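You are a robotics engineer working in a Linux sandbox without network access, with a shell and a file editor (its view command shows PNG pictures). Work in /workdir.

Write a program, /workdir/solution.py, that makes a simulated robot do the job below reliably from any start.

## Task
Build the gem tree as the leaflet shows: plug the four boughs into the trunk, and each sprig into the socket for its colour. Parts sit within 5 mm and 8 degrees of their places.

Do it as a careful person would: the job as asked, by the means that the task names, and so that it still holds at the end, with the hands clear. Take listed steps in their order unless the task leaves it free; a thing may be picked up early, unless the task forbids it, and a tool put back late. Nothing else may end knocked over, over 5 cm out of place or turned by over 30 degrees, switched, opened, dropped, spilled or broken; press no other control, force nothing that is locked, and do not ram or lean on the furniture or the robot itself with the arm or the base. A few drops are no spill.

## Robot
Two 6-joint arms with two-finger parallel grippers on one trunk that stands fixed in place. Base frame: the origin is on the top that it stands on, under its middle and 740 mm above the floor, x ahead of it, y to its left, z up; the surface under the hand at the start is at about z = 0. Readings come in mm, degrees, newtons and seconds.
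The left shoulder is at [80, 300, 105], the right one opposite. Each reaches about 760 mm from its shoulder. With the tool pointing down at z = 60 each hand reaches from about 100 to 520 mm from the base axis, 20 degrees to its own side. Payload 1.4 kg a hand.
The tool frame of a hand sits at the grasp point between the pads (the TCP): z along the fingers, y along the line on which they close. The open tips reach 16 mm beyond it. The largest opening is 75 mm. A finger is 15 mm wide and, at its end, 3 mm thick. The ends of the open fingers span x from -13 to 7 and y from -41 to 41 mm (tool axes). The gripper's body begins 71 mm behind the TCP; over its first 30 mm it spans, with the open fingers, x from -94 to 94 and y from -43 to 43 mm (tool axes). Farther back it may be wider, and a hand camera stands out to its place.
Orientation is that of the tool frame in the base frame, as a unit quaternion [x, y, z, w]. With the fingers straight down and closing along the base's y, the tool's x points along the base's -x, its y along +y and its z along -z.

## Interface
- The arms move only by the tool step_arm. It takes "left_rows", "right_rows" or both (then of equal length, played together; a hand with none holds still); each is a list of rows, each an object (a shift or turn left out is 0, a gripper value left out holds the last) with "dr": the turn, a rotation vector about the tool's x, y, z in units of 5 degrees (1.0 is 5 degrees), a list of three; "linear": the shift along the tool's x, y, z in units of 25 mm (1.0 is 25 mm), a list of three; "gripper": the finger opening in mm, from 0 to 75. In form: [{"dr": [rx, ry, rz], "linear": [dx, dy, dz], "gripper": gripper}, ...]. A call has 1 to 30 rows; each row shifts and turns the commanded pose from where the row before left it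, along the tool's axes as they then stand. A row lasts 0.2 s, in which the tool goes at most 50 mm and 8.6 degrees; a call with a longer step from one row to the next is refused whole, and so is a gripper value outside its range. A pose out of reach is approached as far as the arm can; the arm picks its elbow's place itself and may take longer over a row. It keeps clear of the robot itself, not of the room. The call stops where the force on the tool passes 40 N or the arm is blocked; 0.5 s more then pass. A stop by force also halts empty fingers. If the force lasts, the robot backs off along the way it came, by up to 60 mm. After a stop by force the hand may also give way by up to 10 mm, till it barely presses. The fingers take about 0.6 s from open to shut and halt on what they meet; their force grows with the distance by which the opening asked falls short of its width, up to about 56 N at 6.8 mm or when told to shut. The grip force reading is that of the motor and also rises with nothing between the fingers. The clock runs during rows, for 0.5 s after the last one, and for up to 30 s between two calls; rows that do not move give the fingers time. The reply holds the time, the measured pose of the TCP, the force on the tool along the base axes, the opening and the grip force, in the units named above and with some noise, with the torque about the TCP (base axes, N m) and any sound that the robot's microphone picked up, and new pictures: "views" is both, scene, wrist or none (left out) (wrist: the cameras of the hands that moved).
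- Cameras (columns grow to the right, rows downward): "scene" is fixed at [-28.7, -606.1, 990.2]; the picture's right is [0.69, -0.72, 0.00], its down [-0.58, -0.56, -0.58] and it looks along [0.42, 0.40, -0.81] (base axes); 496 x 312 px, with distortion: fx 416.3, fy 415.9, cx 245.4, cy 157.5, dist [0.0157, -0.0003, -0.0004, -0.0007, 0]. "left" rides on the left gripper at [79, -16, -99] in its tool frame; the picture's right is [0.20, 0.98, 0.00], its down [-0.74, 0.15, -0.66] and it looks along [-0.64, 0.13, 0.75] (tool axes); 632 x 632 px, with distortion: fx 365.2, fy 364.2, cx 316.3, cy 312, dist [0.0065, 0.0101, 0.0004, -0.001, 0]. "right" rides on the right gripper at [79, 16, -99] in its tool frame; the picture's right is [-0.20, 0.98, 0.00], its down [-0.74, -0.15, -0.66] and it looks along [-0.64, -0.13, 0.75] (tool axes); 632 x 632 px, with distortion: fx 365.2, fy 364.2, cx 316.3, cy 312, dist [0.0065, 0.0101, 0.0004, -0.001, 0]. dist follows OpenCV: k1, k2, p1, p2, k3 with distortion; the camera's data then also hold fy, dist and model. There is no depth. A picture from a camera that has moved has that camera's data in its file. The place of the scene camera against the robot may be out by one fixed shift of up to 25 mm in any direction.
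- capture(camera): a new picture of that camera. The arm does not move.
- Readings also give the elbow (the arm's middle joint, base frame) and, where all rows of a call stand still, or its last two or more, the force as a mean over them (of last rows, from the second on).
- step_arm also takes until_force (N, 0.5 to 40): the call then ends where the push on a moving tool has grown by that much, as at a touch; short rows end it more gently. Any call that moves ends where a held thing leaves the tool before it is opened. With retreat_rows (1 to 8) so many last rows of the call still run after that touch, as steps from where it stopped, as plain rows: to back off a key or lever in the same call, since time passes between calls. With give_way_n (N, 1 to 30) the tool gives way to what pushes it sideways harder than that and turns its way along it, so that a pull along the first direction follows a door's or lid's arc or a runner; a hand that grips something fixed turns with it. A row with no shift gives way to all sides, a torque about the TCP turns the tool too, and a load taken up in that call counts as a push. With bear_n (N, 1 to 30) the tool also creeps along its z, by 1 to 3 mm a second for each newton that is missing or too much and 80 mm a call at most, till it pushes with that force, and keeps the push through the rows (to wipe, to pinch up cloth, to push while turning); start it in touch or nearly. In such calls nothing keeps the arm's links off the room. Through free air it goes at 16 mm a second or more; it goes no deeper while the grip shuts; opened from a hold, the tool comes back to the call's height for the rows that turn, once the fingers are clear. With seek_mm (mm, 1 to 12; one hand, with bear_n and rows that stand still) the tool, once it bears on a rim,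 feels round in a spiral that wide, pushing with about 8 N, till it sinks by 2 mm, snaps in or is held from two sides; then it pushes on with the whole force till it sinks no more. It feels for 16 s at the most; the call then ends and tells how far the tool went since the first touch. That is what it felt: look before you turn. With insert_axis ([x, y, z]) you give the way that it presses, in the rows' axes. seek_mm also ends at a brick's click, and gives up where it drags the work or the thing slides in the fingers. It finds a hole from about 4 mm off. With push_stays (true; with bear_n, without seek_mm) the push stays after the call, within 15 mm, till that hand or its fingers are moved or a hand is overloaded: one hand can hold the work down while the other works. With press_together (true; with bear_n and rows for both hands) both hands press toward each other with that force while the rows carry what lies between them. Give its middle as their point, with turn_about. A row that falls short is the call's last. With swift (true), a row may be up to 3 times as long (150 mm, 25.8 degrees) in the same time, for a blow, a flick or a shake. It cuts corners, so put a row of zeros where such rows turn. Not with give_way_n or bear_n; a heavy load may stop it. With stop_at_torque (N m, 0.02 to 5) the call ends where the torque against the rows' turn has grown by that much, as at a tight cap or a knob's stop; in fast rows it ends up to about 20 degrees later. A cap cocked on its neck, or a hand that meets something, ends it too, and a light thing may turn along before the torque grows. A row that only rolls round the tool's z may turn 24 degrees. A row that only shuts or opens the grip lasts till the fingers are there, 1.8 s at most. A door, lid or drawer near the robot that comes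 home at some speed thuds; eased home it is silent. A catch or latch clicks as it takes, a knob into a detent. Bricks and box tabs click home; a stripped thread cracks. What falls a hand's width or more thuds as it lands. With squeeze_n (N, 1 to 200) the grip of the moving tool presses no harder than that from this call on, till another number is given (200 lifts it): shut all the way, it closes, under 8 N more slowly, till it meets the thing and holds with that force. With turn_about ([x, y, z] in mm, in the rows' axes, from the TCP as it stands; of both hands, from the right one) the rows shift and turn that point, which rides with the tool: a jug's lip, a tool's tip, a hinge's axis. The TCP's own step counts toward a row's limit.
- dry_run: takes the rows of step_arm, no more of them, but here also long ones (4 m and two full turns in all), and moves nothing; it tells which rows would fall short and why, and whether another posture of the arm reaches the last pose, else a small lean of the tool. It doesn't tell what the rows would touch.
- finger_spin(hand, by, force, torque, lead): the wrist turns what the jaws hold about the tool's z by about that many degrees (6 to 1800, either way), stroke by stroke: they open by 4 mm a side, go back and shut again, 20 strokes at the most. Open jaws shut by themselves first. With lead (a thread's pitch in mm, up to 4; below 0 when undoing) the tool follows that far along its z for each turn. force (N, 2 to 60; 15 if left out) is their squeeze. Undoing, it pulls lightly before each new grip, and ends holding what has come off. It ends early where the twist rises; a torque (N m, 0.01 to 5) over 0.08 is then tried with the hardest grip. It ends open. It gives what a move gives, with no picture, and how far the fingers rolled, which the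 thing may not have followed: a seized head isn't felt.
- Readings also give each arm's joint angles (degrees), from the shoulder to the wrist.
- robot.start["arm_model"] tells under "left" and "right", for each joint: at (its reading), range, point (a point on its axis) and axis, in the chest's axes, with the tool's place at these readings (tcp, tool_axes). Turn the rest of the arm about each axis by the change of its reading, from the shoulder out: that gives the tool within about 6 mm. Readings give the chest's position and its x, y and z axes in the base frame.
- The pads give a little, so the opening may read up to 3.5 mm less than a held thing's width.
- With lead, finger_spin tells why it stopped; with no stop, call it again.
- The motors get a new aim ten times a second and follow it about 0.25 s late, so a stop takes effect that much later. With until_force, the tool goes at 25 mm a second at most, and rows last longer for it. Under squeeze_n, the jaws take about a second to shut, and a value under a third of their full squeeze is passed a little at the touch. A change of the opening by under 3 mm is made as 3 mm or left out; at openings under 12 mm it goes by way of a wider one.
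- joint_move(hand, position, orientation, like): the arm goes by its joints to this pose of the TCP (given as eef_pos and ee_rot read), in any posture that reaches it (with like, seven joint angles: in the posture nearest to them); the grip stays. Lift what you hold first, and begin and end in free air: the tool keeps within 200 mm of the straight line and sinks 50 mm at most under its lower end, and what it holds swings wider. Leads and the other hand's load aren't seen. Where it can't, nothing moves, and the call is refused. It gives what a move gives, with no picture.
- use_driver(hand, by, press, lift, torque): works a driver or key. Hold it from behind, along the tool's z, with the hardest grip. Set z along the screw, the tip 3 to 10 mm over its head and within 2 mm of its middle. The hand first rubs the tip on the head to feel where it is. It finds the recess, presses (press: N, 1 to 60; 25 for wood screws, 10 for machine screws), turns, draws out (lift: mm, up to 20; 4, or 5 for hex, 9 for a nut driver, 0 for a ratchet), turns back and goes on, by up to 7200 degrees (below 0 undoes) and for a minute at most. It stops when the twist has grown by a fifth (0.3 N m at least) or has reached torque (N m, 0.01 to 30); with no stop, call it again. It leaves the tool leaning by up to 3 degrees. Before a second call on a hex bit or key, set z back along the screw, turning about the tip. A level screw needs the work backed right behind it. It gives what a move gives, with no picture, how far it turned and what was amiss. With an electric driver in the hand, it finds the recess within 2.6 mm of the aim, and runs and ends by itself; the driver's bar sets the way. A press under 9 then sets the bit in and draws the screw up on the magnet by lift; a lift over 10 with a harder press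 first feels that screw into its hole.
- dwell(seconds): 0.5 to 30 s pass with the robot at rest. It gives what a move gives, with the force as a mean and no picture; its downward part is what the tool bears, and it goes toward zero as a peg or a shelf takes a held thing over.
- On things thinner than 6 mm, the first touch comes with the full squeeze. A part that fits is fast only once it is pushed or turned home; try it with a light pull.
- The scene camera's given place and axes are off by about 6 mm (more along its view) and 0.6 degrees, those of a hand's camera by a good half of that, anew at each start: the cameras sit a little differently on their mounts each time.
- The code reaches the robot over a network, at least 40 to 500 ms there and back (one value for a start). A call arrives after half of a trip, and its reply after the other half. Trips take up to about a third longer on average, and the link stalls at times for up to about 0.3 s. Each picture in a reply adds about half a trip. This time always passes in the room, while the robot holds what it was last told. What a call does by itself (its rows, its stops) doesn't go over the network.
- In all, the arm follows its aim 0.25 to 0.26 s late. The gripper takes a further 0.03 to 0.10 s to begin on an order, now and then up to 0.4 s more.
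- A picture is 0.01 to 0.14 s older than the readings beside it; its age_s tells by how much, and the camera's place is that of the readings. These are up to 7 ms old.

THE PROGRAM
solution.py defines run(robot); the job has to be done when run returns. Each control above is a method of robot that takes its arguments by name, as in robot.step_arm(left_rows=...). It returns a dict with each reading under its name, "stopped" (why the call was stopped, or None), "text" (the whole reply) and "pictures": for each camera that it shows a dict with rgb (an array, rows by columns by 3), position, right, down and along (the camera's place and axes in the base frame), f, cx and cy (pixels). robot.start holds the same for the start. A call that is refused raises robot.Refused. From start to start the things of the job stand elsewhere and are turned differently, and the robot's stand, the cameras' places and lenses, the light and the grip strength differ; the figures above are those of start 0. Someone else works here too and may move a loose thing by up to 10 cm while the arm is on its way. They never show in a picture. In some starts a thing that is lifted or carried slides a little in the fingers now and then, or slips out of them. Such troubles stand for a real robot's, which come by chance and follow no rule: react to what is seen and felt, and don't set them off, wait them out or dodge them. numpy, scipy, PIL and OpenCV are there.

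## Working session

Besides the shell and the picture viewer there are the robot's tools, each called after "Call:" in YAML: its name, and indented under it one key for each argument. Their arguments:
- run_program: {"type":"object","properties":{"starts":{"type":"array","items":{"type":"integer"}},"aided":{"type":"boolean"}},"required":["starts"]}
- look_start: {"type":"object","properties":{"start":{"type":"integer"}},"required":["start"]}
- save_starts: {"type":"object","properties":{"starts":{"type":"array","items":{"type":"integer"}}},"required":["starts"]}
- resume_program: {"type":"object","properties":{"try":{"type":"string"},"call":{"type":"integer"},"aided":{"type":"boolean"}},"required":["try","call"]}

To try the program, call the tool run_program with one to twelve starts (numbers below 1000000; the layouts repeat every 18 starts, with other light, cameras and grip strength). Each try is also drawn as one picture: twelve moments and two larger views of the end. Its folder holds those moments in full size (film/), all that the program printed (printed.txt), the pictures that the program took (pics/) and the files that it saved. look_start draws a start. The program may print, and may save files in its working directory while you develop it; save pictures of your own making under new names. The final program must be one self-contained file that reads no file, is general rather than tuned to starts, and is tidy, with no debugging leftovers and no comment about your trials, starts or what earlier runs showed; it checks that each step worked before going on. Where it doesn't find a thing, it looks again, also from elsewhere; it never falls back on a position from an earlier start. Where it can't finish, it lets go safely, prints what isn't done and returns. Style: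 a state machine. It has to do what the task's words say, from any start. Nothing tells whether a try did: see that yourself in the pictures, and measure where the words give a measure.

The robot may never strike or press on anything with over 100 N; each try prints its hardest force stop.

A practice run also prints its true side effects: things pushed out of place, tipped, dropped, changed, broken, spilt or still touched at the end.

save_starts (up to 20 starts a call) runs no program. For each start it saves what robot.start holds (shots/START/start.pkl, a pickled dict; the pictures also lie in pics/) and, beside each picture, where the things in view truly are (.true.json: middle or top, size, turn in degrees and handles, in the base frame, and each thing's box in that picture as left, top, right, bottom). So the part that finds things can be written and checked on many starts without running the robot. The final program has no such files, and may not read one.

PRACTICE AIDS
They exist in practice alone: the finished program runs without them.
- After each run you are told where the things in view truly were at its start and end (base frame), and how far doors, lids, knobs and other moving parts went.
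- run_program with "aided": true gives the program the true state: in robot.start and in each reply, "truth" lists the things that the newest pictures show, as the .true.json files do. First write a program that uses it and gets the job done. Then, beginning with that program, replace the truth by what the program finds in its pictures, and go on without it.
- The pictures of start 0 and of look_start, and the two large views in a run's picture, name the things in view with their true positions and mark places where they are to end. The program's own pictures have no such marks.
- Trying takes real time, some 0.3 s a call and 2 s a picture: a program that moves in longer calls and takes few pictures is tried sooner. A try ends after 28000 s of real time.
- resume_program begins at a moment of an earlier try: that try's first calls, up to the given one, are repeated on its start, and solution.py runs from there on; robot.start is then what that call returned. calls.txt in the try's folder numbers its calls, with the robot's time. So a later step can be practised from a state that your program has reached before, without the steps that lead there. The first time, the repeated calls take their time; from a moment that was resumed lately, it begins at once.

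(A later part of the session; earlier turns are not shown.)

```bash
cd /workdir; cat src/d_world.py
```

```text
# ---------------------------------------------------------------- what is known, and how surely

class Belief:
    """The state and covariance of one Kalman filter that all frames share."""

    def __init__(self):
        self.state, self.cov = np.zeros(0), np.zeros((0, 0))

    def add(self, sigmas):
        slot = slice(len(self.state), len(self.state) + len(sigmas))
        self.state, self.cov = np.pad(self.state, (0, len(sigmas))), np.pad(self.cov, (0, len(sigmas)))
        self.reset(slot, sigmas)
        return slot

    def reset(self, slot, sigmas):
        self.state[slot] = self.cov[slot] = self.cov[:, slot] = 0
        self.cov[slot, slot] = np.diag(np.square(sigmas))

    def save(self):
        return self.state.copy(), self.cov.copy()

    def restore(self, saved):
        self.state, self.cov = saved[0].copy(), saved[1].copy()

    def informed(self, cov, information):
        """The covariance after a measurement."""
        cov = np.linalg.solve(np.eye(len(cov)) + cov @ information, cov)
        return (cov + cov.T) / 2


class Frame:
    """An uncertain pose that rides on a parent frame."""

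    def __init__(self, belief, parent=None, anchor=np.eye(4), sigmas=np.zeros(6)):
        self.belief, self.parent, self.anchor = belief, parent, anchor
        self.slot = belief.add(sigmas)

    def base(self):
        return self.parent.pose() @ self.anchor if self.parent else self.anchor

    def pose(self):
        return self.base() @ to_pose(self.belief.state[self.slot])

    def own_moves(self):
        base = self.base()
        return twists(base[:3, :3], carry(base, [self.belief.state[self.slot][:3]])[0])

    def moves(self):
        """The frame's twist for a change of each number of the state."""
        moves = self.parent.moves() if self.parent else np.zeros((6, len(self.belief.state)))
        moves[:, self.slot] = self.own_moves()
        return moves

    def put(self, parent, anchor, sigmas):
        """Forgets the pose and starts anew."""
        self.parent, self.anchor = parent, anchor
        self.belief.reset(self.slot, sigmas)

    def attach(self, parent):
        """Lets the frame ride on another parent from where it is now."""
        belief, pose, relative = self.belief, self.pose(), self.moves() - parent.moves()
        self.parent, self.anchor = parent, inv(parent.pose()) @ pose
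        belief.state[self.slot] = 0
        change = np.eye(len(belief.state))
        change[self.slot] = inv(self.own_moves()) @ relative
        belief.cov = change @ belief.cov @ change.T

    def loosen(self, sigmas, about=None):
        """Allows for a shift and a turn in the axes of a pose, by default its own."""
        about = self.pose() if about is None else about
        spread = inv(self.own_moves()) @ twists(about[:3, :3], about[:3, 3]) * sigmas
        self.belief.cov[self.slot, self.slot] += spread @ spread.T

    def rides_on(self, other):
        return self is other or (self.parent is not None and self.parent.rides_on(other))


class Thing(Frame):
    """A frame with a shape.  While its place is unknown it has no parent."""

    def __init__(self, belief, name, shape, kind=None):
        super().__init__(belief)
        self.name, self.shape, self.kind, self.sort = name, shape, kind, kind
        self.beads, self.plugged = beads(shape), False

    def known(self):
        return self.parent is not None and (not isinstance(self.parent, Thing) or self.parent.known())

    def drawn(self):
        return self.pose(), list(enumerate(self.shape))[self.plugged:]


class Hand(Thing):
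    """The tool frame.  Each joint is truly off its reading by an offset, a give under gravity,
    a play that depends on the way it last turned, and a rest that drifts as the arm moves."""

    ERROR_GUESS = np.concatenate([np.zeros(6), [0, 0.05, 0.05, 0.3, 1, 0], [-0.15] + [-0.03] * 5, np.zeros(6)])
    DRIFT = np.array([0.07, 0.06, 0.07, 0.1, 0.1, 0.1])
    ERROR_SIGMAS = np.concatenate([[1, 1.2, 1.2, 2, 2, 2], [0, 0.08, 0.08, 0.4, 0.7, 0], [0.1] * 6, DRIFT])

    def __init__(self, belief, name, stand):
        super().__init__(belief, name, [])
        self.errors = belief.add(self.ERROR_SIGMAS)
        self.foot = Frame(belief, stand, shift(60, -300 * SIDE[name]), [1, 1, 1, 0.1, 0.1, 0])
        self.camera = Frame(belief, self, CAMERA[name], [2.5, 2.5, 2.5, 0.5, 0.5, 0.5])
        self.eye, self.reading = Eye(), None

    def known(self):
        return True

    def read(self, reading):
        """Takes joint angles, the ways that the joints last turned, and the opening."""
        if self.reading is not None:
            belief, drift = self.belief, slice(self.errors.stop - 6, self.errors.stop)
            kept = np.exp(-norm(reading.joints - self.reading.joints) / 25)
            belief.state[drift] *= kept
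            belief.cov[drift] *= kept
            belief.cov[:, drift] *= kept
            belief.cov[drift, drift] += np.diag(self.DRIFT ** 2) * (1 - kept ** 2)
        self.reading, self.shape = reading, hand_shape(reading.opening)
        self.effects = self.error_effects(reading.joints, reading.ways)

    def error_effects(self, joints, ways):
        torques = gravity_torques(self.name, joint_frames(self.name, joints))
        return np.hstack([np.eye(6), np.diag(torques), np.diag(ways), np.eye(6)])

    def joint_errors(self, effects):
        return effects @ (self.ERROR_GUESS + self.belief.state[self.errors])

    def joints(self):
        return self.reading.joints + self.joint_errors(self.effects)

    def limits(self):
        return np.array([JOINT_LOW, JOINT_HIGH]) + self.joint_errors(self.effects)

    def joint_room(self, joints):
        """Degrees left to the nearest joint limit."""
        low, high = self.limits()
        return np.nan_to_num(np.minimum(joints - low, high - joints).min(-1), nan=-99)

    def joints_for(self, poses):
        return solve_joints(self.name, inv(self.stand()) @ poses)

    def stand(self):
        """Takes poses from the arm's ideal kinematics to the base frame."""
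        return self.foot.pose() @ inv(self.foot.anchor)

    def pose(self):
        return self.stand() @ tool_pose(self.name, self.joints())

    def moves(self):
        moves = self.foot.moves()
        moves[:, self.errors] = joint_twists(self.name, self.stand() @ joint_frames(self.name, self.joints())) @ self.effects
        return moves


class Agreement(dict):
    """For each thing, how much of its outline is due in a picture and how much of that is there."""

    def due(self, things):
        return sum(self[thing][0] for thing in things if thing in self)

    def share(self, things):
        return sum(self[thing][1] for thing in things if thing in self) / (self.due(things) + 1)


class Matcher:
    """Fits the belief to one picture."""

    def __init__(self, view, things):
        self.view, self.hand, self.belief = view, view.hand, view.hand.belief
        self.things = [thing for thing in things if thing.known()] + [view.hand]

    def draw(self):
        self.hand.read(self.view.reading)
        self.camera = self.hand.camera.pose()
        self.sketch = Sketch(self.view, self.camera, [thing.drawn() for thing in self.things])
        return self.sketch

    def chosen(self, things):
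        """Which outline points belong to these things."""
        return np.isin(self.sketch.owner, [k for k, thing in enumerate(self.things) if thing in things])

    def family(self, head):
        return [thing for thing in self.things if thing is head or (thing.rides_on(head) and head is not self.hand)]

    def relative_moves(self, thing):
        return thing.moves() - self.hand.camera.moves()

    def fit(self, things):
        """Updates the belief from the outlines of these things; tells how unlikely the change was."""
        belief, (start, cov) = self.belief, self.belief.save()
        self.draw()
        rough_cov = cov
        for thing in things:
            rough_cov = self.seek(thing, [other for other in self.family(thing) if other in things], rough_cov)
        for reach in (7, 4, 3):
            information, pull = self.edge_pull(things, reach)
            pull += information @ (belief.state - start)
            belief.cov = belief.informed(cov, information)
            belief.state = start + belief.cov @ pull
            self.draw()
        change = belief.state - start
        return np.sqrt(max(change @ (pull - information @ change), 0))

    def seek(self, thing, family, cov):
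        """Where a thing's place in the picture is unsure, tries many poses on blurred maps and takes the best."""
        sketch, view = self.sketch, self.view
        mine = np.flatnonzero(self.chosen(family))
        if len(mine) < 25:
            return cov
        mine = RNG.permutation(mine)[:300]
        pose = thing.pose()
        to_world = twists(pose[:3, :3], pose[:3, 3])
        moves = inv(to_world) @ self.relative_moves(thing)
        prior = moves @ cov @ moves.T + 1e-4 * np.eye(6)
        shifts = sketch.pixel_moves(self.camera)[mine] @ to_world
        gram = np.einsum("nij,nik->jk", shifts, shifts) / len(mine)
        spread = np.sqrt(np.trace(gram @ prior))
        if spread < 2 or (spread > 25 and len(mine) < 60):
            return cov
        to_camera = inv(self.camera) @ pose
        points, normals = carry(inv(to_camera), sketch.points[mine]), sketch.normals[mine]
        material, scale = sketch.material[mine], sketch.scale[mine]
        sigmas = sketch.sigmas[sketch.piece[mine]] * scale
        tries = RNG.multivariate_normal(np.zeros(6), prior * 1.5, int(np.clip(150 * spread, 600, 4000)))
        for blur in [b for b in (8, 8, 8, 4, 4, 2, 2) if b < spread]:
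            pixels = view.project(carry(to_camera @ to_pose(tries), points))
            inset = np.where(material <= COPPER, np.minimum(blur, 3 * scale), blur)
            contrast = (view.material(material, pixels - inset[:, None] * normals, blur)
                        - view.material(material, pixels + 1.5 * blur * normals, blur)) * view.inside(pixels)
            weights = np.where(material <= COPPER, 1.5, 1) / (1 + (sigmas / blur) ** 2 / 4)
            merit = contrast @ weights * min(0.5, 100 / weights.sum()) - 0.5 * np.sum(tries @ inv(prior) * tries, 1)
            best = tries[np.argsort(-merit)[:30]]
            jitter = RNG.multivariate_normal(np.zeros(6), inv(3 * inv(prior) + gram / (0.5 * blur) ** 2), 570)
            tries = np.vstack([best, np.tile(best, (19, 1)) + jitter])
        self.belief.state += cov @ moves.T @ inv(prior) @ best[0]
        self.draw()
        return self.belief.informed(cov, moves.T @ gram @ moves)

    def edge_pull(self, things, reach):
        """The information in the edges found near the outlines, and their pull on the state."""
        sketch, size = self.sketch, len(self.belief.state)
        offsets, found = sketch.find_edges(reach)
        found &= self.chosen(things)
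        slopes = np.einsum("ni,nij->nj", sketch.normals, sketch.pixel_moves(self.camera))
        truth = sketch.sigmas[sketch.piece] * sketch.scale
        sigmas = np.sqrt(truth ** 2 + 0.5 ** 2 + (0.4 * (reach - 3)) ** 2)
        weights = 1 / (sigmas ** 2 + (offsets / 1.5) ** 2)
        rows = np.column_stack([slopes, offsets, sketch.normals, np.ones(len(offsets))])
        sums = np.zeros((len(self.things), 7, 7))
        for number in np.unique(sketch.piece[found]):
            mine = found & (sketch.piece == number)
            gram = rows[mine].T @ (weights[mine, None] * rows[mine])
            shared = gram[7:, 7:] + np.eye(3) / (np.array([0.15, 0.15, 0.3]) ** 2 + truth[mine].mean() ** 2 / 2)
            sums[sketch.owners[number]] += gram[:7, :7] - gram[:7, 7:] @ np.linalg.solve(shared, gram[7:, :7])
        information, pull = np.zeros((size, size)), np.zeros(size)
        for thing, gram in zip(self.things, sums):
            if gram.any():
                moves = self.relative_moves(thing)
                information += moves.T @ gram[:6, :6] @ moves
                pull += moves.T @ gram[:6, 6]
        return information, pull

    def agreement(self):
        sketch = self.sketch
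        offsets, found = sketch.find_edges(4)
        truth = sketch.sigmas[sketch.piece]
        hits = found & (abs(offsets) < 1.3 + 1.5 * truth * sketch.scale)
        due, seen = (np.bincount(sketch.owner, w, len(self.things)) for w in (sketch.weights, sketch.weights * hits))
        return Agreement(zip(self.things, np.column_stack([due, seen])))


class World:
    """All things of the job, and the ways to find them and to follow them."""

    GEM_COUNTS = (4, 2, 4, 2, 1)
    IN_HOLE = {"long": [0.3, 0.3, 0.2, 1, 0.7, 1.5], "short": [0.3, 0.3, 0.2, 1, 0.7, 1.5], "sprig": [0.3, 0.3, 0.2, 1, 1, 0]}

    def __init__(self):
        belief = self.belief = Belief()
        self.table = Frame(belief)
        stand = Frame(belief, anchor=shift(z=-2) @ turn(Y, -0.7), sigmas=[0, 0, 4, 0.8, 0.8, 0])
        self.hands = {name: Hand(belief, name, stand) for name in SIDE}
        self.trunk = Thing(belief, "trunk", trunk_shape())
        self.bough_board = Thing(belief, "board of boughs", board_shape(0))
        self.sprig_board = Thing(belief, "board of sprigs", board_shape(1))
        self.bases = [self.trunk, self.bough_board, self.sprig_board]
        self.boughs, self.sprigs = [], []
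        for hole, kind, heading in zip(BOUGH_HOLES, ["long", "short"] * 2, [-90, 90] * 2):
            self.boughs.append(Thing(belief, f"{kind} bough", bough_shape(kind), kind))
            self.plug(self.boughs[-1], self.bough_board, shift(*hole, BOARD_TOP[0]) @ turn(Z, heading))
        for hole in SPRIG_HOLES:
            self.sprigs.append(Thing(belief, "sprig", sprig_shape(ANY_GEM), "sprig"))
            self.plug(self.sprigs[-1], self.sprig_board, shift(*(SPRIG_PITCH * hole), BOARD_TOP[1]))
        self.things = self.bases + self.boughs + self.sprigs
        self.clutter = None
        self.colour_votes = np.zeros((len(self.sprigs), len(GEMS)))

    def plug(self, part, holder, seat):
        part.put(holder, seat @ turn(Y, BOUGH_SAG.get(part.kind, 0.0)), self.IN_HOLE[part.kind])
        part.plugged = True

    def family(self, head):
        return [thing for thing in self.things if thing.rides_on(head)]

    def observe(self, view, doubts=None):
        """Fits all things to a picture.  A thing that disagrees with it is given the leeway named in doubts
        and fitted again; if that doesn't help it is left out.  Tells the agreement, and what was left out."""
        belief, matcher = self.belief, Matcher(view, self.things)
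        doubts = {**{base: [40, 40, 0, 0, 0, 8] for base in self.bases}, **(doubts or {})}
        matcher.draw()
        sizes = {thing: matcher.chosen(matcher.family(thing)).sum() for thing in matcher.things}
        things = sorted(matcher.things, key=lambda thing: (thing is not view.hand, -sizes[thing]))
        prior, missing = belief.save(), []
        surprise, agreement = matcher.fit(things), matcher.agreement()
        for thing in [thing for thing in things if thing in doubts]:
            family = [other for other in matcher.family(thing) if other in things]
            share = agreement.share(family)
            if agreement.due(family) < 25 or (share > 0.6 and surprise < 6):
                continue
            fitted = belief.save()
            belief.restore(prior)
            thing.loosen(doubts[thing])
            loosened = belief.save()
            new_surprise, new = matcher.fit(things), matcher.agreement()
            gain = new.share(family) - share + 0.02 * max(surprise - max(new_surprise, 3), 0)
            if new.share(family) > 0.55 and new.due(family) > 0.5 * agreement.due(family) and gain > 0.12:
                prior, surprise, agreement = loosened, new_surprise, new
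            elif share < 0.35:
                missing.append(thing)
                things = [other for other in things if other not in family]
                belief.restore(prior)
                surprise, agreement = matcher.fit(things), matcher.agreement()
            else:
                belief.restore(fitted)
        agreement.sketch, agreement.missing = matcher.draw(), missing
        agreement.gems = self.gems_seen(matcher)
        view.camera = matcher.camera
        return agreement

    def learn_colours(self, gems):
        """Shares out the colours of the kit among the sprigs by all that was seen of them."""
        self.colour_votes += [gems.get(sprig, np.zeros(6))[1:] for sprig in self.sprigs]
        shares = self.colour_votes / (self.colour_votes.sum(1, keepdims=True) + 50)
        kit = np.repeat(list(GEMS), self.GEM_COUNTS)
        for sprig, k in zip(self.sprigs, linear_sum_assignment(-shares[:, kit - GREEN])[1]):
            sprig.sort, sprig.name, sprig.shape[-1].material = kit[k], f"{GEMS[kit[k]]} sprig", kit[k]

    def gems_seen(self, matcher):
        """For each sprig, the pixels due to its ball and how many of them show each colour."""
        sketch = matcher.sketch
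        owners = np.where(sketch.materials >= GREEN, sketch.owners + 1, 0)[sketch.ids].ravel()
        layers = [None] + [matcher.view.maps[gem].ravel() for gem in GEMS]
        counts = np.array([np.bincount(owners, layer, len(matcher.things) + 1)[1:] for layer in layers]).T
        return {thing: count for thing, count in zip(matcher.things, counts) if thing.kind == "sprig"}

    def probes(self, thing):
        """Points of a thing and of the table round it, with the materials that they should show."""
        points, materials = [], []
        for member in self.family(thing):
            local = inv(thing.pose()) @ member.pose()
            for part in member.shape[member.plugged:]:
                middle = part.points.mean(0)
                spots = [middle]
                if part.ground:
                    rim = part.points[RNG.integers(len(part.points), size=60)]
                    top = np.ones(30) * part.points[:, Z].max()
                    spots = np.column_stack([rim[:30, :2] * RNG.uniform(0.4, 0.9, (30, 1)), top])
                    points += list((rim[30:] * [1, 1, 0]) * (1 + 30 / norm(rim[30:, :2], axis=1, keepdims=True)))
                    materials += [TABLE] * 30
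                points += list(carry(local, spots))
                materials += [part.material] * len(spots)
        chosen = RNG.permutation(len(points))
        chosen = np.concatenate([chosen[np.array(materials)[chosen] == m][:20] for m in set(materials)])
        return np.array(points)[chosen], np.array(materials)[chosen]

    def likely_poses(self, thing, views, poses, blur):
        """Tries the poses against the pictures' colours, and gives the best few that differ."""
        thing.parent = None
        sights = []
        for view in views:
            sketch = Matcher(view, self.things).draw()
            free = (sketch.grounds | (sketch.owners < 0))[sketch.ids].astype(np.uint8)
            free = cv2.erode(free, np.ones((9, 9)))
            maps = np.array([np.sqrt(cv2.GaussianBlur(m * free, (0, 0), blur)) for m in view.maps])
            sights.append((view, inv(view.hand.camera.pose()), free, maps))
        points, materials = self.probes(thing)
        groups = np.array([(materials == m) / np.sum(materials == m) for m in set(materials)]).T

        def merit(poses):
            total, count = np.zeros((2, len(poses), len(points)))
            for view, to_camera, free, maps in sights:
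                near = view.inside(view.project((to_camera @ poses)[:, :3, 3]), -200)
                pixels = view.project(carry(to_camera @ poses[near], points))
                cells = np.clip(pixels, 0, view.size - 1).astype(int)
                valid = view.inside(pixels) * free[cells[..., 1], cells[..., 0]]
                total[near] += valid * maps[materials, cells[..., 1], cells[..., 0]]
                count[near] += valid
            return np.log((total + 0.03) / (count + 0.3) @ groups + 0.02).sum(1)

        for step in (10, 5, 3):
            poses = np.repeat(poses[np.argsort(-merit(poses))[:150]], 10, 0)
            x, y, heading = RNG.normal(0, step, (3, len(poses)))
            poses = shift(*(poses[:, :2, 3].T + [x, y])) @ turn(Z, 0.7 * heading) @ shift(*-poses[:, :2, 3].T) @ poses
        poses, best = poses[np.argsort(-merit(poses))], []
        while len(poses) and len(best) < 4:
            best.append(poses[0])
            poses = poses[norm(carry(poses, points) - carry(poses[0], points), axis=2).mean(1) > 25]
        return best

    def find(self, thing, views, poses, sigmas, blur):
        """Looks for a thing near these poses in these pictures; tells whether its outline was found."""
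        before, best, best_merit = self.belief.save(), None, 0
        for pose in self.likely_poses(thing, views, poses, blur):
            self.belief.restore(before)
            thing.put(self.table, pose, sigmas)
            family, matchers = self.family(thing), [Matcher(view, self.things) for view in views]
            matchers.sort(key=lambda matcher: -matcher.draw().weights[matcher.chosen(family)].sum())
            counts = np.zeros(2)
            for matcher in matchers[:3]:
                matcher.fit([matcher.hand] + family)
                counts += sum(matcher.agreement()[member] for member in family)
            merit = counts[1] - 0.55 * counts[0] - 10
            if merit > best_merit:
                best, best_merit = (pose, self.belief.save()), merit
        self.belief.restore(best[1] if best else before)
        thing.parent, thing.anchor = (self.table, best[0]) if best else (None, np.eye(4))
        return thing.known()

    def find_base(self, base, views):
        spots = grid(range(0, 720, 25), range(-850, 600, 25), range(0, 360, 20))
        for other in self.bases:
            if other.known() and other is not base:
                spots = spots[norm(spots[:, :2] - other.pose()[:2, 3], axis=1) > 120]
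        x, y, heading = spots.T
        return self.find(base, views, shift(x, y) @ turn(Z, heading), [15, 15, 0, 0, 0, 7], 5)
```

```bash
cd /workdir; cat src/e_plan.py src/f_arm.py
```

```text
# ---------------------------------------------------------------- room to move

class Field:
    """A grid that tells how far a point is from what is solid."""

    def __init__(self, low, high, step):
        self.low, self.step = np.array(low), step
        self.cells = np.moveaxis(np.mgrid[tuple(slice(a, b, step) for a, b in zip(low, high))], 0, -1).astype(float)

    def fill(self, solid):
        self.distances = ndimage.distance_transform_edt(~solid, self.step)
        return self

    def __call__(self, points):
        cells = np.moveaxis((points - self.low) / self.step, -1, 0)
        return ndimage.map_coordinates(self.distances, cells, order=1, mode="nearest")


def finger_field():
    """One finger of the shut hand, with its share of the gripper's body."""
    field = Field((-146, -40, -160), (58, 80, 66), 2)
    solid = np.zeros(field.cells.shape[:3], bool)
    for points in [part.points for part in hand_shape(0)[:8:2]] + [box((-88, -50, -110), (3, 26, -67))]:
        faces = ConvexHull(points).equations
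        solid |= (field.cells @ faces[:, :3].T + faces[:, 3]).max(-1) < 0.6
    return field.fill(solid)


FINGER_FIELD = finger_field()
BODY_BEADS = np.array([[x, y, -88, 25] for x in (-68, -18) for y in (-24, 24)] + [[-44, 0, -128, 36], [85, 17, -107, 20]]
                      + np.linspace([0, 3, -136, 9], [64, 14, -116, 8], 5).tolist())
LINK_BEADS = {1: np.linspace([0, 0, 0, 45], [0, 0, 264, 38], 7), 2: np.linspace([-55, 0, 20, 36], [-60, 0, 245, 34], 6),
              3: np.array([[-45, 0, 37, 30], [-58, 0, 74, 34], [0, 0, 74, 35]])}
FOOT_BEADS = np.array([[0, 0, 10, 58], [0, 0, 55, 50]])
MAST_BEADS = np.array([[-20, 0, 20, 85]] + [[-20, 0, z, 45] for z in range(80, 640, 40)])


def finger_gaps(points, opening):
    """How far points, given in tool axes, are from the fingers."""
    return FINGER_FIELD(np.stack([points[..., X], abs(points[..., Y]) - opening / 2, points[..., Z]], -1))


def ground_gaps(thing, points):
    """How far points are from a board or the stone, taken as a box."""
    beyond = abs(carry(inv(thing.pose()), points)) - thing.shape[0].points.max(0)
    return norm(np.maximum(beyond, 0), axis=-1) + np.minimum(beyond.max(-1), 0)


def arm_beads(hand, joints):
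    """The tool's poses, and spheres for the hand and wrist, for the forearm, and for the upper arm and its foot."""
    frames = hand.stand() @ np.array(joint_frames(hand.name, joints))
    body = carry_beads(frames[-1], BODY_BEADS * [1, SIDE[hand.name], 1, 1])
    upper, fore, wrist = (carry_beads(frames[k], rows) for k, rows in LINK_BEADS.items())
    foot = carry_beads(shift(z=-105) @ frames[0], FOOT_BEADS)
    return frames[-1], np.concatenate([body, wrist], -2), fore, np.concatenate([upper, foot], -2)


def map_clutter(world, views):
    """Where the pictures show neither bare table nor the job's things, something else stands.  It is taken
    to be as tall as the pictures allow, up to a height that grows with the distance from its rim."""
    field = Field((-150, -1000, 0), (900, 800, 380), 12)
    cells, ground = field.cells, field.cells[:, :, 0]
    clear, covered = np.zeros(cells.shape[:3], bool), np.zeros(ground.shape[:2], bool)
    posts = [(MAST_BEADS[0, :3], 110)] + [(hand.foot.pose()[:3, 3], 85) for hand in world.hands.values()]
    for view in views:
        matcher = Matcher(view, world.things)
        known = cv2.dilate(matcher.draw().ids, np.ones((17, 17))) > 0
        patches = ndimage.label(cv2.blur(view.maps[TABLE], (5, 5)) > 0.4)[0]
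        bare = (np.bincount(patches.ravel()) > 1500)[patches] & (patches > 0)
        points = carry(inv(matcher.camera), cells)
        pixels = view.project(points)
        seen = view.inside(pixels) & (points[..., Z] > 50)
        clear |= seen & view.at(bare, pixels)
        unexplained = seen[:, :, 0] & ~view.at(bare | known, pixels[:, :, 0]) & (points[:, :, 0, Z] < 700)
        for post, radius in posts:
            for share in np.linspace(0, 0.5, 11):
                unexplained &= norm((ground + share * (matcher.camera[:3, 3] - ground) - post)[..., :2], axis=-1) > radius
        covered |= unexplained
    free = clear[:, :, 0].copy()
    for base in world.bases:
        if base.known():
            free |= ground_gaps(base, ground) < 25
    covered = ndimage.binary_opening(covered & ~free, np.ones((3, 3)))
    to_free, to_covered = (ndimage.distance_transform_edt(~mask, field.step) for mask in (free, covered))
    heights = np.where(to_covered < np.minimum(to_free, 80), np.minimum(60 + 1.8 * to_free, 300), -1)
    return field.fill((cells[..., Z] <= heights[..., None]) & ~np.logical_or.accumulate(clear, 2))


class Room:
    """What one arm has to keep clear of, as things stand.  A part that it is to handle is left out."""

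    def __init__(self, world, hand, part=None):
        self.world, self.hand = world, hand
        things = [thing for thing in world.things if thing.known() and thing is not part and not thing.rides_on(hand)]
        self.grounds = [thing for thing in things if thing in world.bases]
        other = next(other for other in world.hands.values() if other is not hand)
        tool, *links = arm_beads(other, other.joints())
        fingers = carry_beads(tool, np.array([[0, 0, -5, 45], [-30, 0, -45, 60]]))
        self.beads = np.vstack([carry_beads(thing.pose(), thing.beads) for thing in things] + links + [fingers, MAST_BEADS])

    def clearance(self, joints, opening, load=np.zeros((0, 4))):
        """For each row of joint angles, the least gap round the arm, its fingers and its load (beads in tool axes)."""
        tools, body, fore, upper = arm_beads(self.hand, joints)
        corners = np.vstack([part.points[4 * (k > 1):] for k, part in enumerate(hand_shape(opening)[:8])])
        small = carry_beads(tools, np.vstack([load, np.pad(corners, ((0, 0), (0, 1)))]))
        head = np.concatenate([body, small], 1)
        own = norm(head[:, :, None, :3] - upper[:, None, :, :3], axis=-1) - head[:, :, None, 3] - upper[:, None, :, 3]
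        spheres = np.concatenate([fore, head], 1)
        centres = spheres[..., :3]
        gaps = np.min([centres[..., Z], self.world.clutter(centres)] + [ground_gaps(g, centres) for g in self.grounds], 0)
        solid = spheres[0, :, 3] > 0
        to_beads = (cdist(centres[:, solid].reshape(-1, 3), self.beads[:, :3]) - self.beads[:, 3]).min(1)
        gaps[:, solid] = np.minimum(gaps[:, solid], to_beads.reshape(len(joints), -1))
        near = self.beads[cdist(self.beads[:, :3], tools[:, :3, 3]).min(1) - self.beads[:, 3] < 170]
        to_fingers = finger_gaps(carry(inv(tools), near[:, :3]), opening) - near[:, 3]
        return np.min([(gaps - spheres[..., 3]).min(1), 3 * own.min((1, 2)), to_fingers.min(1, initial=99)], 0)

    def sight(self, tools, opening, points, extra=np.zeros((0, 4))):
        """For each tool pose, the share of these points that its camera would see."""
        cameras = tools @ CAMERA[self.hand.name]
        eyes, blockers = cameras[:, None, :3, 3], np.vstack([self.beads, extra])
        rays = points - eyes
        lengths = norm(rays, axis=-1, keepdims=True)
        rays /= lengths
        offsets = blockers[:, :3] - eyes
        along = np.clip(rays @ offsets.swapaxes(1, 2), 0, lengths - 10)
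        apart = np.sum(offsets ** 2, -1)[:, None] - 2 * along * (rays @ offsets.swapaxes(1, 2)) + along ** 2
        hidden = (apart < (0.85 * blockers[:, 3]) ** 2).any(-1)
        for share in np.linspace(0.3, 1, 24):
            hidden |= finger_gaps(carry(inv(tools), eyes + share * lengths * rays), opening) < 1.2
        return np.mean(~hidden & (angle_between(rays, cameras[:, None, :3, Z]) < 38), 1)

    def within_limits(self, joints):
        return np.clip(joints, *(self.hand.limits() + [[1.5], [-1.5]]))

    def raised(self, joints, lifts):
        """Joint angles that hold the tool higher, drawing it back or tilting it where the arm can't follow."""
        poses, higher = shift(z=lifts) @ tool_pose(self.hand.name, joints), np.full(6, np.nan)
        for back in (0, 15, 40, 90):
            heading = np.radians(joints[..., 0] * SIDE[self.hand.name])
            nearer = solve_joints(self.hand.name, shift(-back * np.cos(heading), -back * np.sin(heading)) @ poses)
            higher = np.where(np.isnan(higher).any(-1, keepdims=True), nearer, higher)
        return self.within_limits(np.where(np.isnan(higher).any(-1, keepdims=True), joints, higher))

    def reachable(self, poses, lift):
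        return self.hand.joint_room(self.hand.joints_for(np.array([poses, shift(z=lift) @ poses]))).min(0)

    def costs(self, poses, lift, opening):
        """For each pose, the cost of going straight up from it by a lift; infinite if that can't be done."""
        room, costs = self.reachable(poses, lift), np.full(len(poses), np.inf)
        good = np.flatnonzero(room > 1)
        if len(good):
            joints = self.hand.joints_for(shift(z=[0, lift / 2, lift])[:, None] @ poses[good])
            gaps = np.array([self.clearance(rows, opening) for rows in [*joints, self.raised(joints[-1], 25)]]).min(0)
            strain = 3 * np.exp(-room[good] / 4) + 0.5 * np.sum(((joints[0, :, 4:] - [90, 0]) / [45, 100]) ** 2, 1)
            strain += 3 * np.exp((20 - joints[-1, :, 2]) / 8)
            costs[good] = np.where(gaps > 0, 10 * np.exp(-gaps / 4) + np.exp(-gaps / 20) + strain, np.inf)
        return costs

    def route(self, goal, opening, load):
        """Joint angles to go through on the way to a goal, or None.  The gap kept grows with the distance from both ends."""
        ends = np.array([self.hand.joints(), goal])
        end_gaps, end_places = self.clearance(ends, opening, load), tool_pose(self.hand.name, ends)[:, :3, 3]

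        def passable(joints, margin):
            away = cdist(tool_pose(self.hand.name, joints)[:, :3, 3], end_places)
            return self.clearance(joints, opening, load) >= np.minimum((end_gaps - 2 + 0.15 * away).min(1), margin)

        for margin, scatter in ((25, 10), (15, 20), (8, 30)):
            ladders = np.array([self.raised(end, np.array([20, 45, 80, 120, 170, 230])) for end in ends])
            shares, rungs = RNG.uniform(0, 1, (70, 1)), RNG.integers(6, size=(2, 70))
            between = shares * ladders[0, rungs[0]] + (1 - shares) * ladders[1, rungs[1]] + RNG.normal(0, scatter, (70, 6))
            nodes = np.vstack([*ladders, self.within_limits(between)])
            nodes = np.vstack([ends, nodes[passable(nodes, margin)]])
            scaled = nodes * [6, 6, 5, 3, 3, 2]
            lengths, checked = cdist(scaled, scaled) + 20, set()
            for _ in range(150):
                distances, following = dijkstra(lengths, indices=1, return_predecessors=True)
                if np.isinf(distances[0]):
                    break
                path = [0]
                while path[-1] != 1:
                    path.append(following[path[-1]])
                for a, b in set(zip(path, path[1:])) - checked:
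                    if not passable(np.linspace(nodes[a], nodes[b], 2 + int(lengths[a, b] / 10)), margin).all():
                        lengths[a, b] = lengths[b, a] = np.inf
                        break
                    checked.add((a, b))
                else:
                    return nodes[path[1:]]
        return None


# ---------------------------------------------------------------- grips

def sprig_grips():
    """Tool poses in a sprig's frame, on its ball, with the cost of each."""
    pitch, lean = grid(range(12, 85, 6), (-12, 0, 12)).T
    return shift(z=BALL[2]) @ turn(X, lean) @ turn(Y, 180 - pitch), ((pitch - 25) / 25) ** 2 + abs(lean) / 4


def bough_grips(kind):
    """Tool poses in a bough's frame, across a limb or on a cup, with the cost of each."""
    main, side = MAIN_LIMB[kind][:, :3], SIDE_LIMB[kind][:, :3]
    stretches = [(main[2], main[3], 0, 0.2), (main[3], main[4], 0.6, 0.9), (main[4], main[5], 0.2, 0.7)]
    stretches += [(side[1] * flip, side[2] * flip, -0.2, 0.3) for flip in ([1, 1, 1], [1, -1, 1])]
    grips = []
    for a, b, first, last in stretches:
        heading, slope = np.degrees([np.arctan2(*(b - a)[1::-1]), -np.arcsin((b - a)[Z] / norm(b - a))])
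        lean, flip, pitch = grid(range(-60, 61, 6), (0, 180), range(-36, 61, 6)).T
        sites = shift(*(a + RNG.uniform(first, last, (len(lean), 1)) * (b - a)).T) @ turn(Z, heading) @ turn(Y, slope)
        grips.append(sites @ turn(X, lean) @ turn(Z, flip) @ turn(Y, 180 - pitch) @ shift(x=1, z=-6))
    for top in bough_cups(kind):
        heading, pitch = grid(range(0, 360, 8), range(-24, 81, 7)).T
        grips.append(shift(*(top - [0, 0, 9])) @ turn(Z, heading) @ turn(Y, 180 - pitch) @ shift(x=1, z=-2))
    grips = np.concatenate(grips)
    own = beads(bough_shape(kind))
    points = carry(inv(grips), own[:, :3])
    apart = norm(points - [-1, 0, 4], axis=-1) > 15
    gaps = np.min([np.where(apart, finger_gaps(points, opening) - own[:, 3], 99) for opening in (9, 17, 25)], (0, 2))
    costs = norm(grips[:, :2, 3], axis=1) / 40 + 3 * np.exp(-gaps / 2)
    return grips[gaps > 0.5], costs[gaps > 0.5]


def handling(grips, spins, **sizes):
    return SimpleNamespace(grips=grips[0], costs=grips[1], spins=turn(Z, np.array(spins)), **sizes)


HANDLING = {"sprig": handling(sprig_grips(), range(0, 360, 10), peg=16, approach=53, width=41, release=47, squeeze=20),
            **{kind: handling(bough_grips(kind), [0], peg=20, approach=25, width=8, release=19, squeeze=45)
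               for kind in BOUGH_CUPS}}
STAND_OFF = 8


def place_costs(room, part, seat, grips):
    """The tool poses, for each grip and spin, that put a part in a seat, and their costs."""
    way = HANDLING[part.kind]
    poses = (seat @ way.spins @ grips[:, None]).reshape(-1, 4, 4)
    costs = room.costs(poses, way.peg + STAND_OFF, way.release)
    good, above = np.isfinite(costs), shift(z=way.peg + 3)
    if good.any():
        tools, load = above @ poses[good], carry_beads(above @ seat, part.beads)
        seen = room.sight(tools, way.width, carry(seat, [(0, 0, z) for z in (-12, -5, 1, 4, 10, 17)]), load)
        steep = angle_between((tools @ CAMERA[room.hand.name])[:, :3, 3] - seat[:3, 3], seat[:3, Z])
        costs[good] += 8 * (1 - seen) ** 2 + 2 * (1 - seen) + ((steep - 42) / 30) ** 2
    return poses.reshape(len(grips), -1, 4, 4), costs.reshape(len(grips), -1)


def pick_costs(room, part, grips):
    """The tool poses, for each grip and spin, that take a part where it is, and their costs."""
    way = HANDLING[part.kind]
    poses = part.pose() @ way.spins @ grips[:, None]
    return poses, room.costs(poses.reshape(-1, 4, 4), way.peg + STAND_OFF, way.approach).reshape(len(grips), -1)


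def plan_picks(world, hand, parts, seats):
    """For each seat and part that this hand can bring together, the cheapest grip."""
    way, room = HANDLING[parts[0].kind], Room(world, hand, parts[0])

    def in_reach(poses):
        tools = np.array(poses)[:, None, None] @ way.spins @ way.grips[:, None]
        return (room.reachable(tools, way.peg + STAND_OFF) > 1).any((0, 2))

    usable = np.flatnonzero(in_reach([seat.pose() for seat in seats]) & in_reach([part.pose() for part in parts]))
    if not len(usable):
        return
    grips = way.grips[usable]
    picks = [pick_costs(Room(world, hand, part), part, grips) for part in parts]
    for seat in seats:
        costs = way.costs[usable] + place_costs(room, parts[0], seat.pose(), grips)[1].min(1)
        for part, (poses, pick) in zip(parts, picks):
            totals = pick + costs[:, None]
            if np.isfinite(totals.min()):
                grip = inv(part.pose()) @ poses.reshape(-1, 4, 4)[totals.argmin()]
                yield SimpleNamespace(cost=totals.min(), hand=hand, seat=seat, part=part, grip=grip)


def plan_look(room, points, opening, load, distance, earlier):
    """The cost and joint angles of the best look at these points from about this far, unlike the earlier ones."""
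    hand, middle = room.hand, points.mean(0)
    heading, pitch, far = RNG.uniform([0, 0, 0.8 * distance], [360, 60, 1.3 * distance], (900, 3)).T
    sighted = carry(CAMERA[hand.name], far[:, None] * [0, -0.34, 0.94])
    tools = shift(*middle) @ turn(Z, heading) @ turn(Y, 180 - pitch) @ shift(*-sighted.T)
    joints = hand.joints_for(tools)
    good = hand.joint_room(joints) > 5
    if not good.any():
        return np.inf, None
    tools, joints = tools[good], joints[good]
    costs = 10 * (1 - room.sight(tools, opening, points)) + far[good] / distance + norm(joints - hand.joints(), axis=1) / 200
    for eye in earlier:
        costs += 4 * np.exp(-angle_between((tools @ CAMERA[hand.name])[:, :3, 3] - middle, eye - middle) / 30)
    costs[room.clearance(joints, opening, load) < 35] = np.inf
    return costs.min(), joints[costs.argmin()]


# ---------------------------------------------------------------- driving a soft arm

class Setback(Exception):
    """A step did not work out."""


class Arm:
    """Leads the tool along paths of true joint angles, allowing for sag, friction and play."""

    FRICTION = np.array([0.3, 0.65, 0.6, 0.5, 0.45, 0.3])
    LEAST_TURN = np.array([0.04, 0.04, 0.04, 0.06, 0.06, 0.15])

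    def __init__(self, robot, hand):
        self.robot, self.hand, self.name = robot, hand, hand.name
        self.aim = np.delete(robot.start["arm_model"][self.name]["at"], 2)
        self.joints, self.ways, self.grip = self.aim.copy(), np.zeros(6), 75.0
        self.lag = np.column_stack([np.zeros(6), np.zeros(6), self.FRICTION])
        self.lag_cov = np.tile(np.diag([0.3, 0.15, 0.2]) ** 2, (6, 1, 1))
        self.take(robot.start)

    def take(self, reply):
        """Reads the joints, sharpened by the finer reading of the tool's place."""
        joints = np.delete(reply[f"{self.name}_joint angles"], 2)
        frames = joint_frames(self.name, joints)
        place = frames[-1][:3, 3]
        slopes = (inv(twists(np.eye(3), place)) @ joint_twists(self.name, frames))[:3]
        joints += slopes.T @ np.linalg.solve(slopes @ slopes.T + 4 * np.eye(3), reply[f"{self.name}_eef_pos"] - place)
        self.ways = np.clip(self.ways + (joints - self.joints) / 0.16, -1, 1)
        self.joints, self.reply = joints, reply
        self.opening, self.force = reply[f"{self.name}_opening"], np.array(reply[f"{self.name}_force"])
        self.hand.read(SimpleNamespace(joints=joints, ways=self.ways, opening=self.opening))

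    def lag_terms(self, joints, ways):
        """A joint trails its aim by a rest, by a share of its load and by its friction."""
        return np.column_stack([np.ones(6), gravity_torques(self.name, joint_frames(self.name, joints)), ways])

    def learn_lag(self, ways, travel):
        terms = self.lag_terms(self.joints, ways)
        self.lag_cov[:, 0, 0] += 0.06 ** 2 + 0.15 ** 2 * np.minimum(travel / 20, 1)
        for k in np.flatnonzero(ways):
            spread = self.lag_cov[k] @ terms[k]
            gain = spread / (terms[k] @ spread + 0.05 ** 2)
            self.lag[k] += gain * (self.aim[k] - self.joints[k] - terms[k] @ self.lag[k])
            self.lag_cov[k] -= np.outer(gain, spread)

    def aim_for(self, true_joints, ways):
        """The aim that brings the joints there; a joint whose way is 0 keeps its aim."""
        joints = true_joints - self.hand.joint_errors(self.hand.error_effects(true_joints, ways))
        return np.where(ways, joints + np.sum(self.lag_terms(joints, ways) * self.lag, 1), self.aim)

    def rows(self, aims):
        poses = tool_pose(self.name, np.vstack([self.aim, aims]))
        return [{"linear": (step[:3] / 25).tolist(), "dr": (step[3:] / 5).tolist(), "gripper": float(self.grip)}
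                for step in to_vector(inv(poses[:-1]) @ poses[1:])]

    def send(self, aims, look=False, **options):
        for first in range(0, len(aims), 30):
            part = aims[first:first + 30]
            if look and first + 30 >= len(aims):
                options["views"] = "wrist"
            self.take(self.robot.step_arm(**{f"{self.name}_rows": self.rows(part)}, **options))
            self.aim = part[-1]
            if self.reply["stopped"]:
                self.aim = self.joints.copy()
                raise Setback(f"the {self.name} arm was stopped: {self.reply['stopped']}")

    def follow(self, corners, pace=30.0, touching=False):
        """Goes through these true joint angles at up to pace mm a row, easing into the last."""
        corners = np.vstack([self.hand.joints(), corners])
        path = np.vstack([corners[:1]] + [np.linspace(a, b, 2 + int(abs(b - a).max()))[1:] for a, b in zip(corners, corners[1:])])
        poses = tool_pose(self.name, path)
        steps = to_vector(inv(poses[:-1]) @ poses[1:])
        lengths = np.max([norm(steps[:, :3], axis=1), 5.5 * norm(steps[:, 3:], axis=1), 4 * abs(np.diff(path, axis=0)).max(1)], 0)
        along = np.concatenate([[0], np.cumsum(lengths + 1e-6)])
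        left = [0.0]
        while left[-1] < along[-1]:
            left.append(left[-1] + min(pace, 2 + left[-1], 4 + 0.6 * (along[-1] - left[-1])))
        marks = along[-1] * (1 - np.array(left[::-1]) / left[-1])
        stops = np.column_stack([np.interp(marks, along, column) for column in path.T])
        ways, last, aims = np.zeros(6), stops[0], []
        for stop in stops[1:]:
            turning = abs(stop - last) > self.LEAST_TURN
            ways, last = np.where(turning, np.sign(stop - last), ways), np.where(turning, stop, last)
            aims.append(self.aim_for(stop, ways))
        self.send(aims)
        if not touching:
            self.learn_lag(ways, np.ptp(path, axis=0))

    def slide(self, goal, pace=15.0, touching=False):
        """Goes straight to a pose."""
        start = self.hand.pose()
        step = to_vector(inv(start) @ goal)
        shares = np.linspace(0, 1, 2 + int(norm(step[:3]) / 8))[1:, None]
        corners = self.hand.joints_for(start @ to_pose(step * shares))
        if self.hand.joint_room(corners).min() < -1:
            raise Setback(f"the {self.name} arm can't go straight on")
        self.follow(corners, pace, touching)

    def miss(self, goal, point=(0, 0, 0)):
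        """How far a point of the tool is from where the goal would have it."""
        return (carry(goal, [point]) - carry(self.hand.pose(), [point]))[0]

    def settle(self, goal, point=(0, 0, 0), within=0.8):
        """Goes to a pose and corrects till a point of the tool is near enough."""
        for _ in range(6):
            if norm(self.miss(goal, point) * [1, 1, 0.5]) < within and norm(to_vector(inv(goal) @ self.hand.pose())[3:]) < 1:
                return
            self.slide(goal)

    def set_grip(self, opening, squeeze=200):
        self.grip = opening
        self.send([self.aim] * (7 if opening == 0 else 4), squeeze_n=squeeze)

    def picture(self):
        self.send([self.aim] * 2, look=True)
        view = View(self.reply["pictures"][self.name], self.hand.eye)
        view.hand, view.reading = self.hand, self.hand.reading
        return view
```

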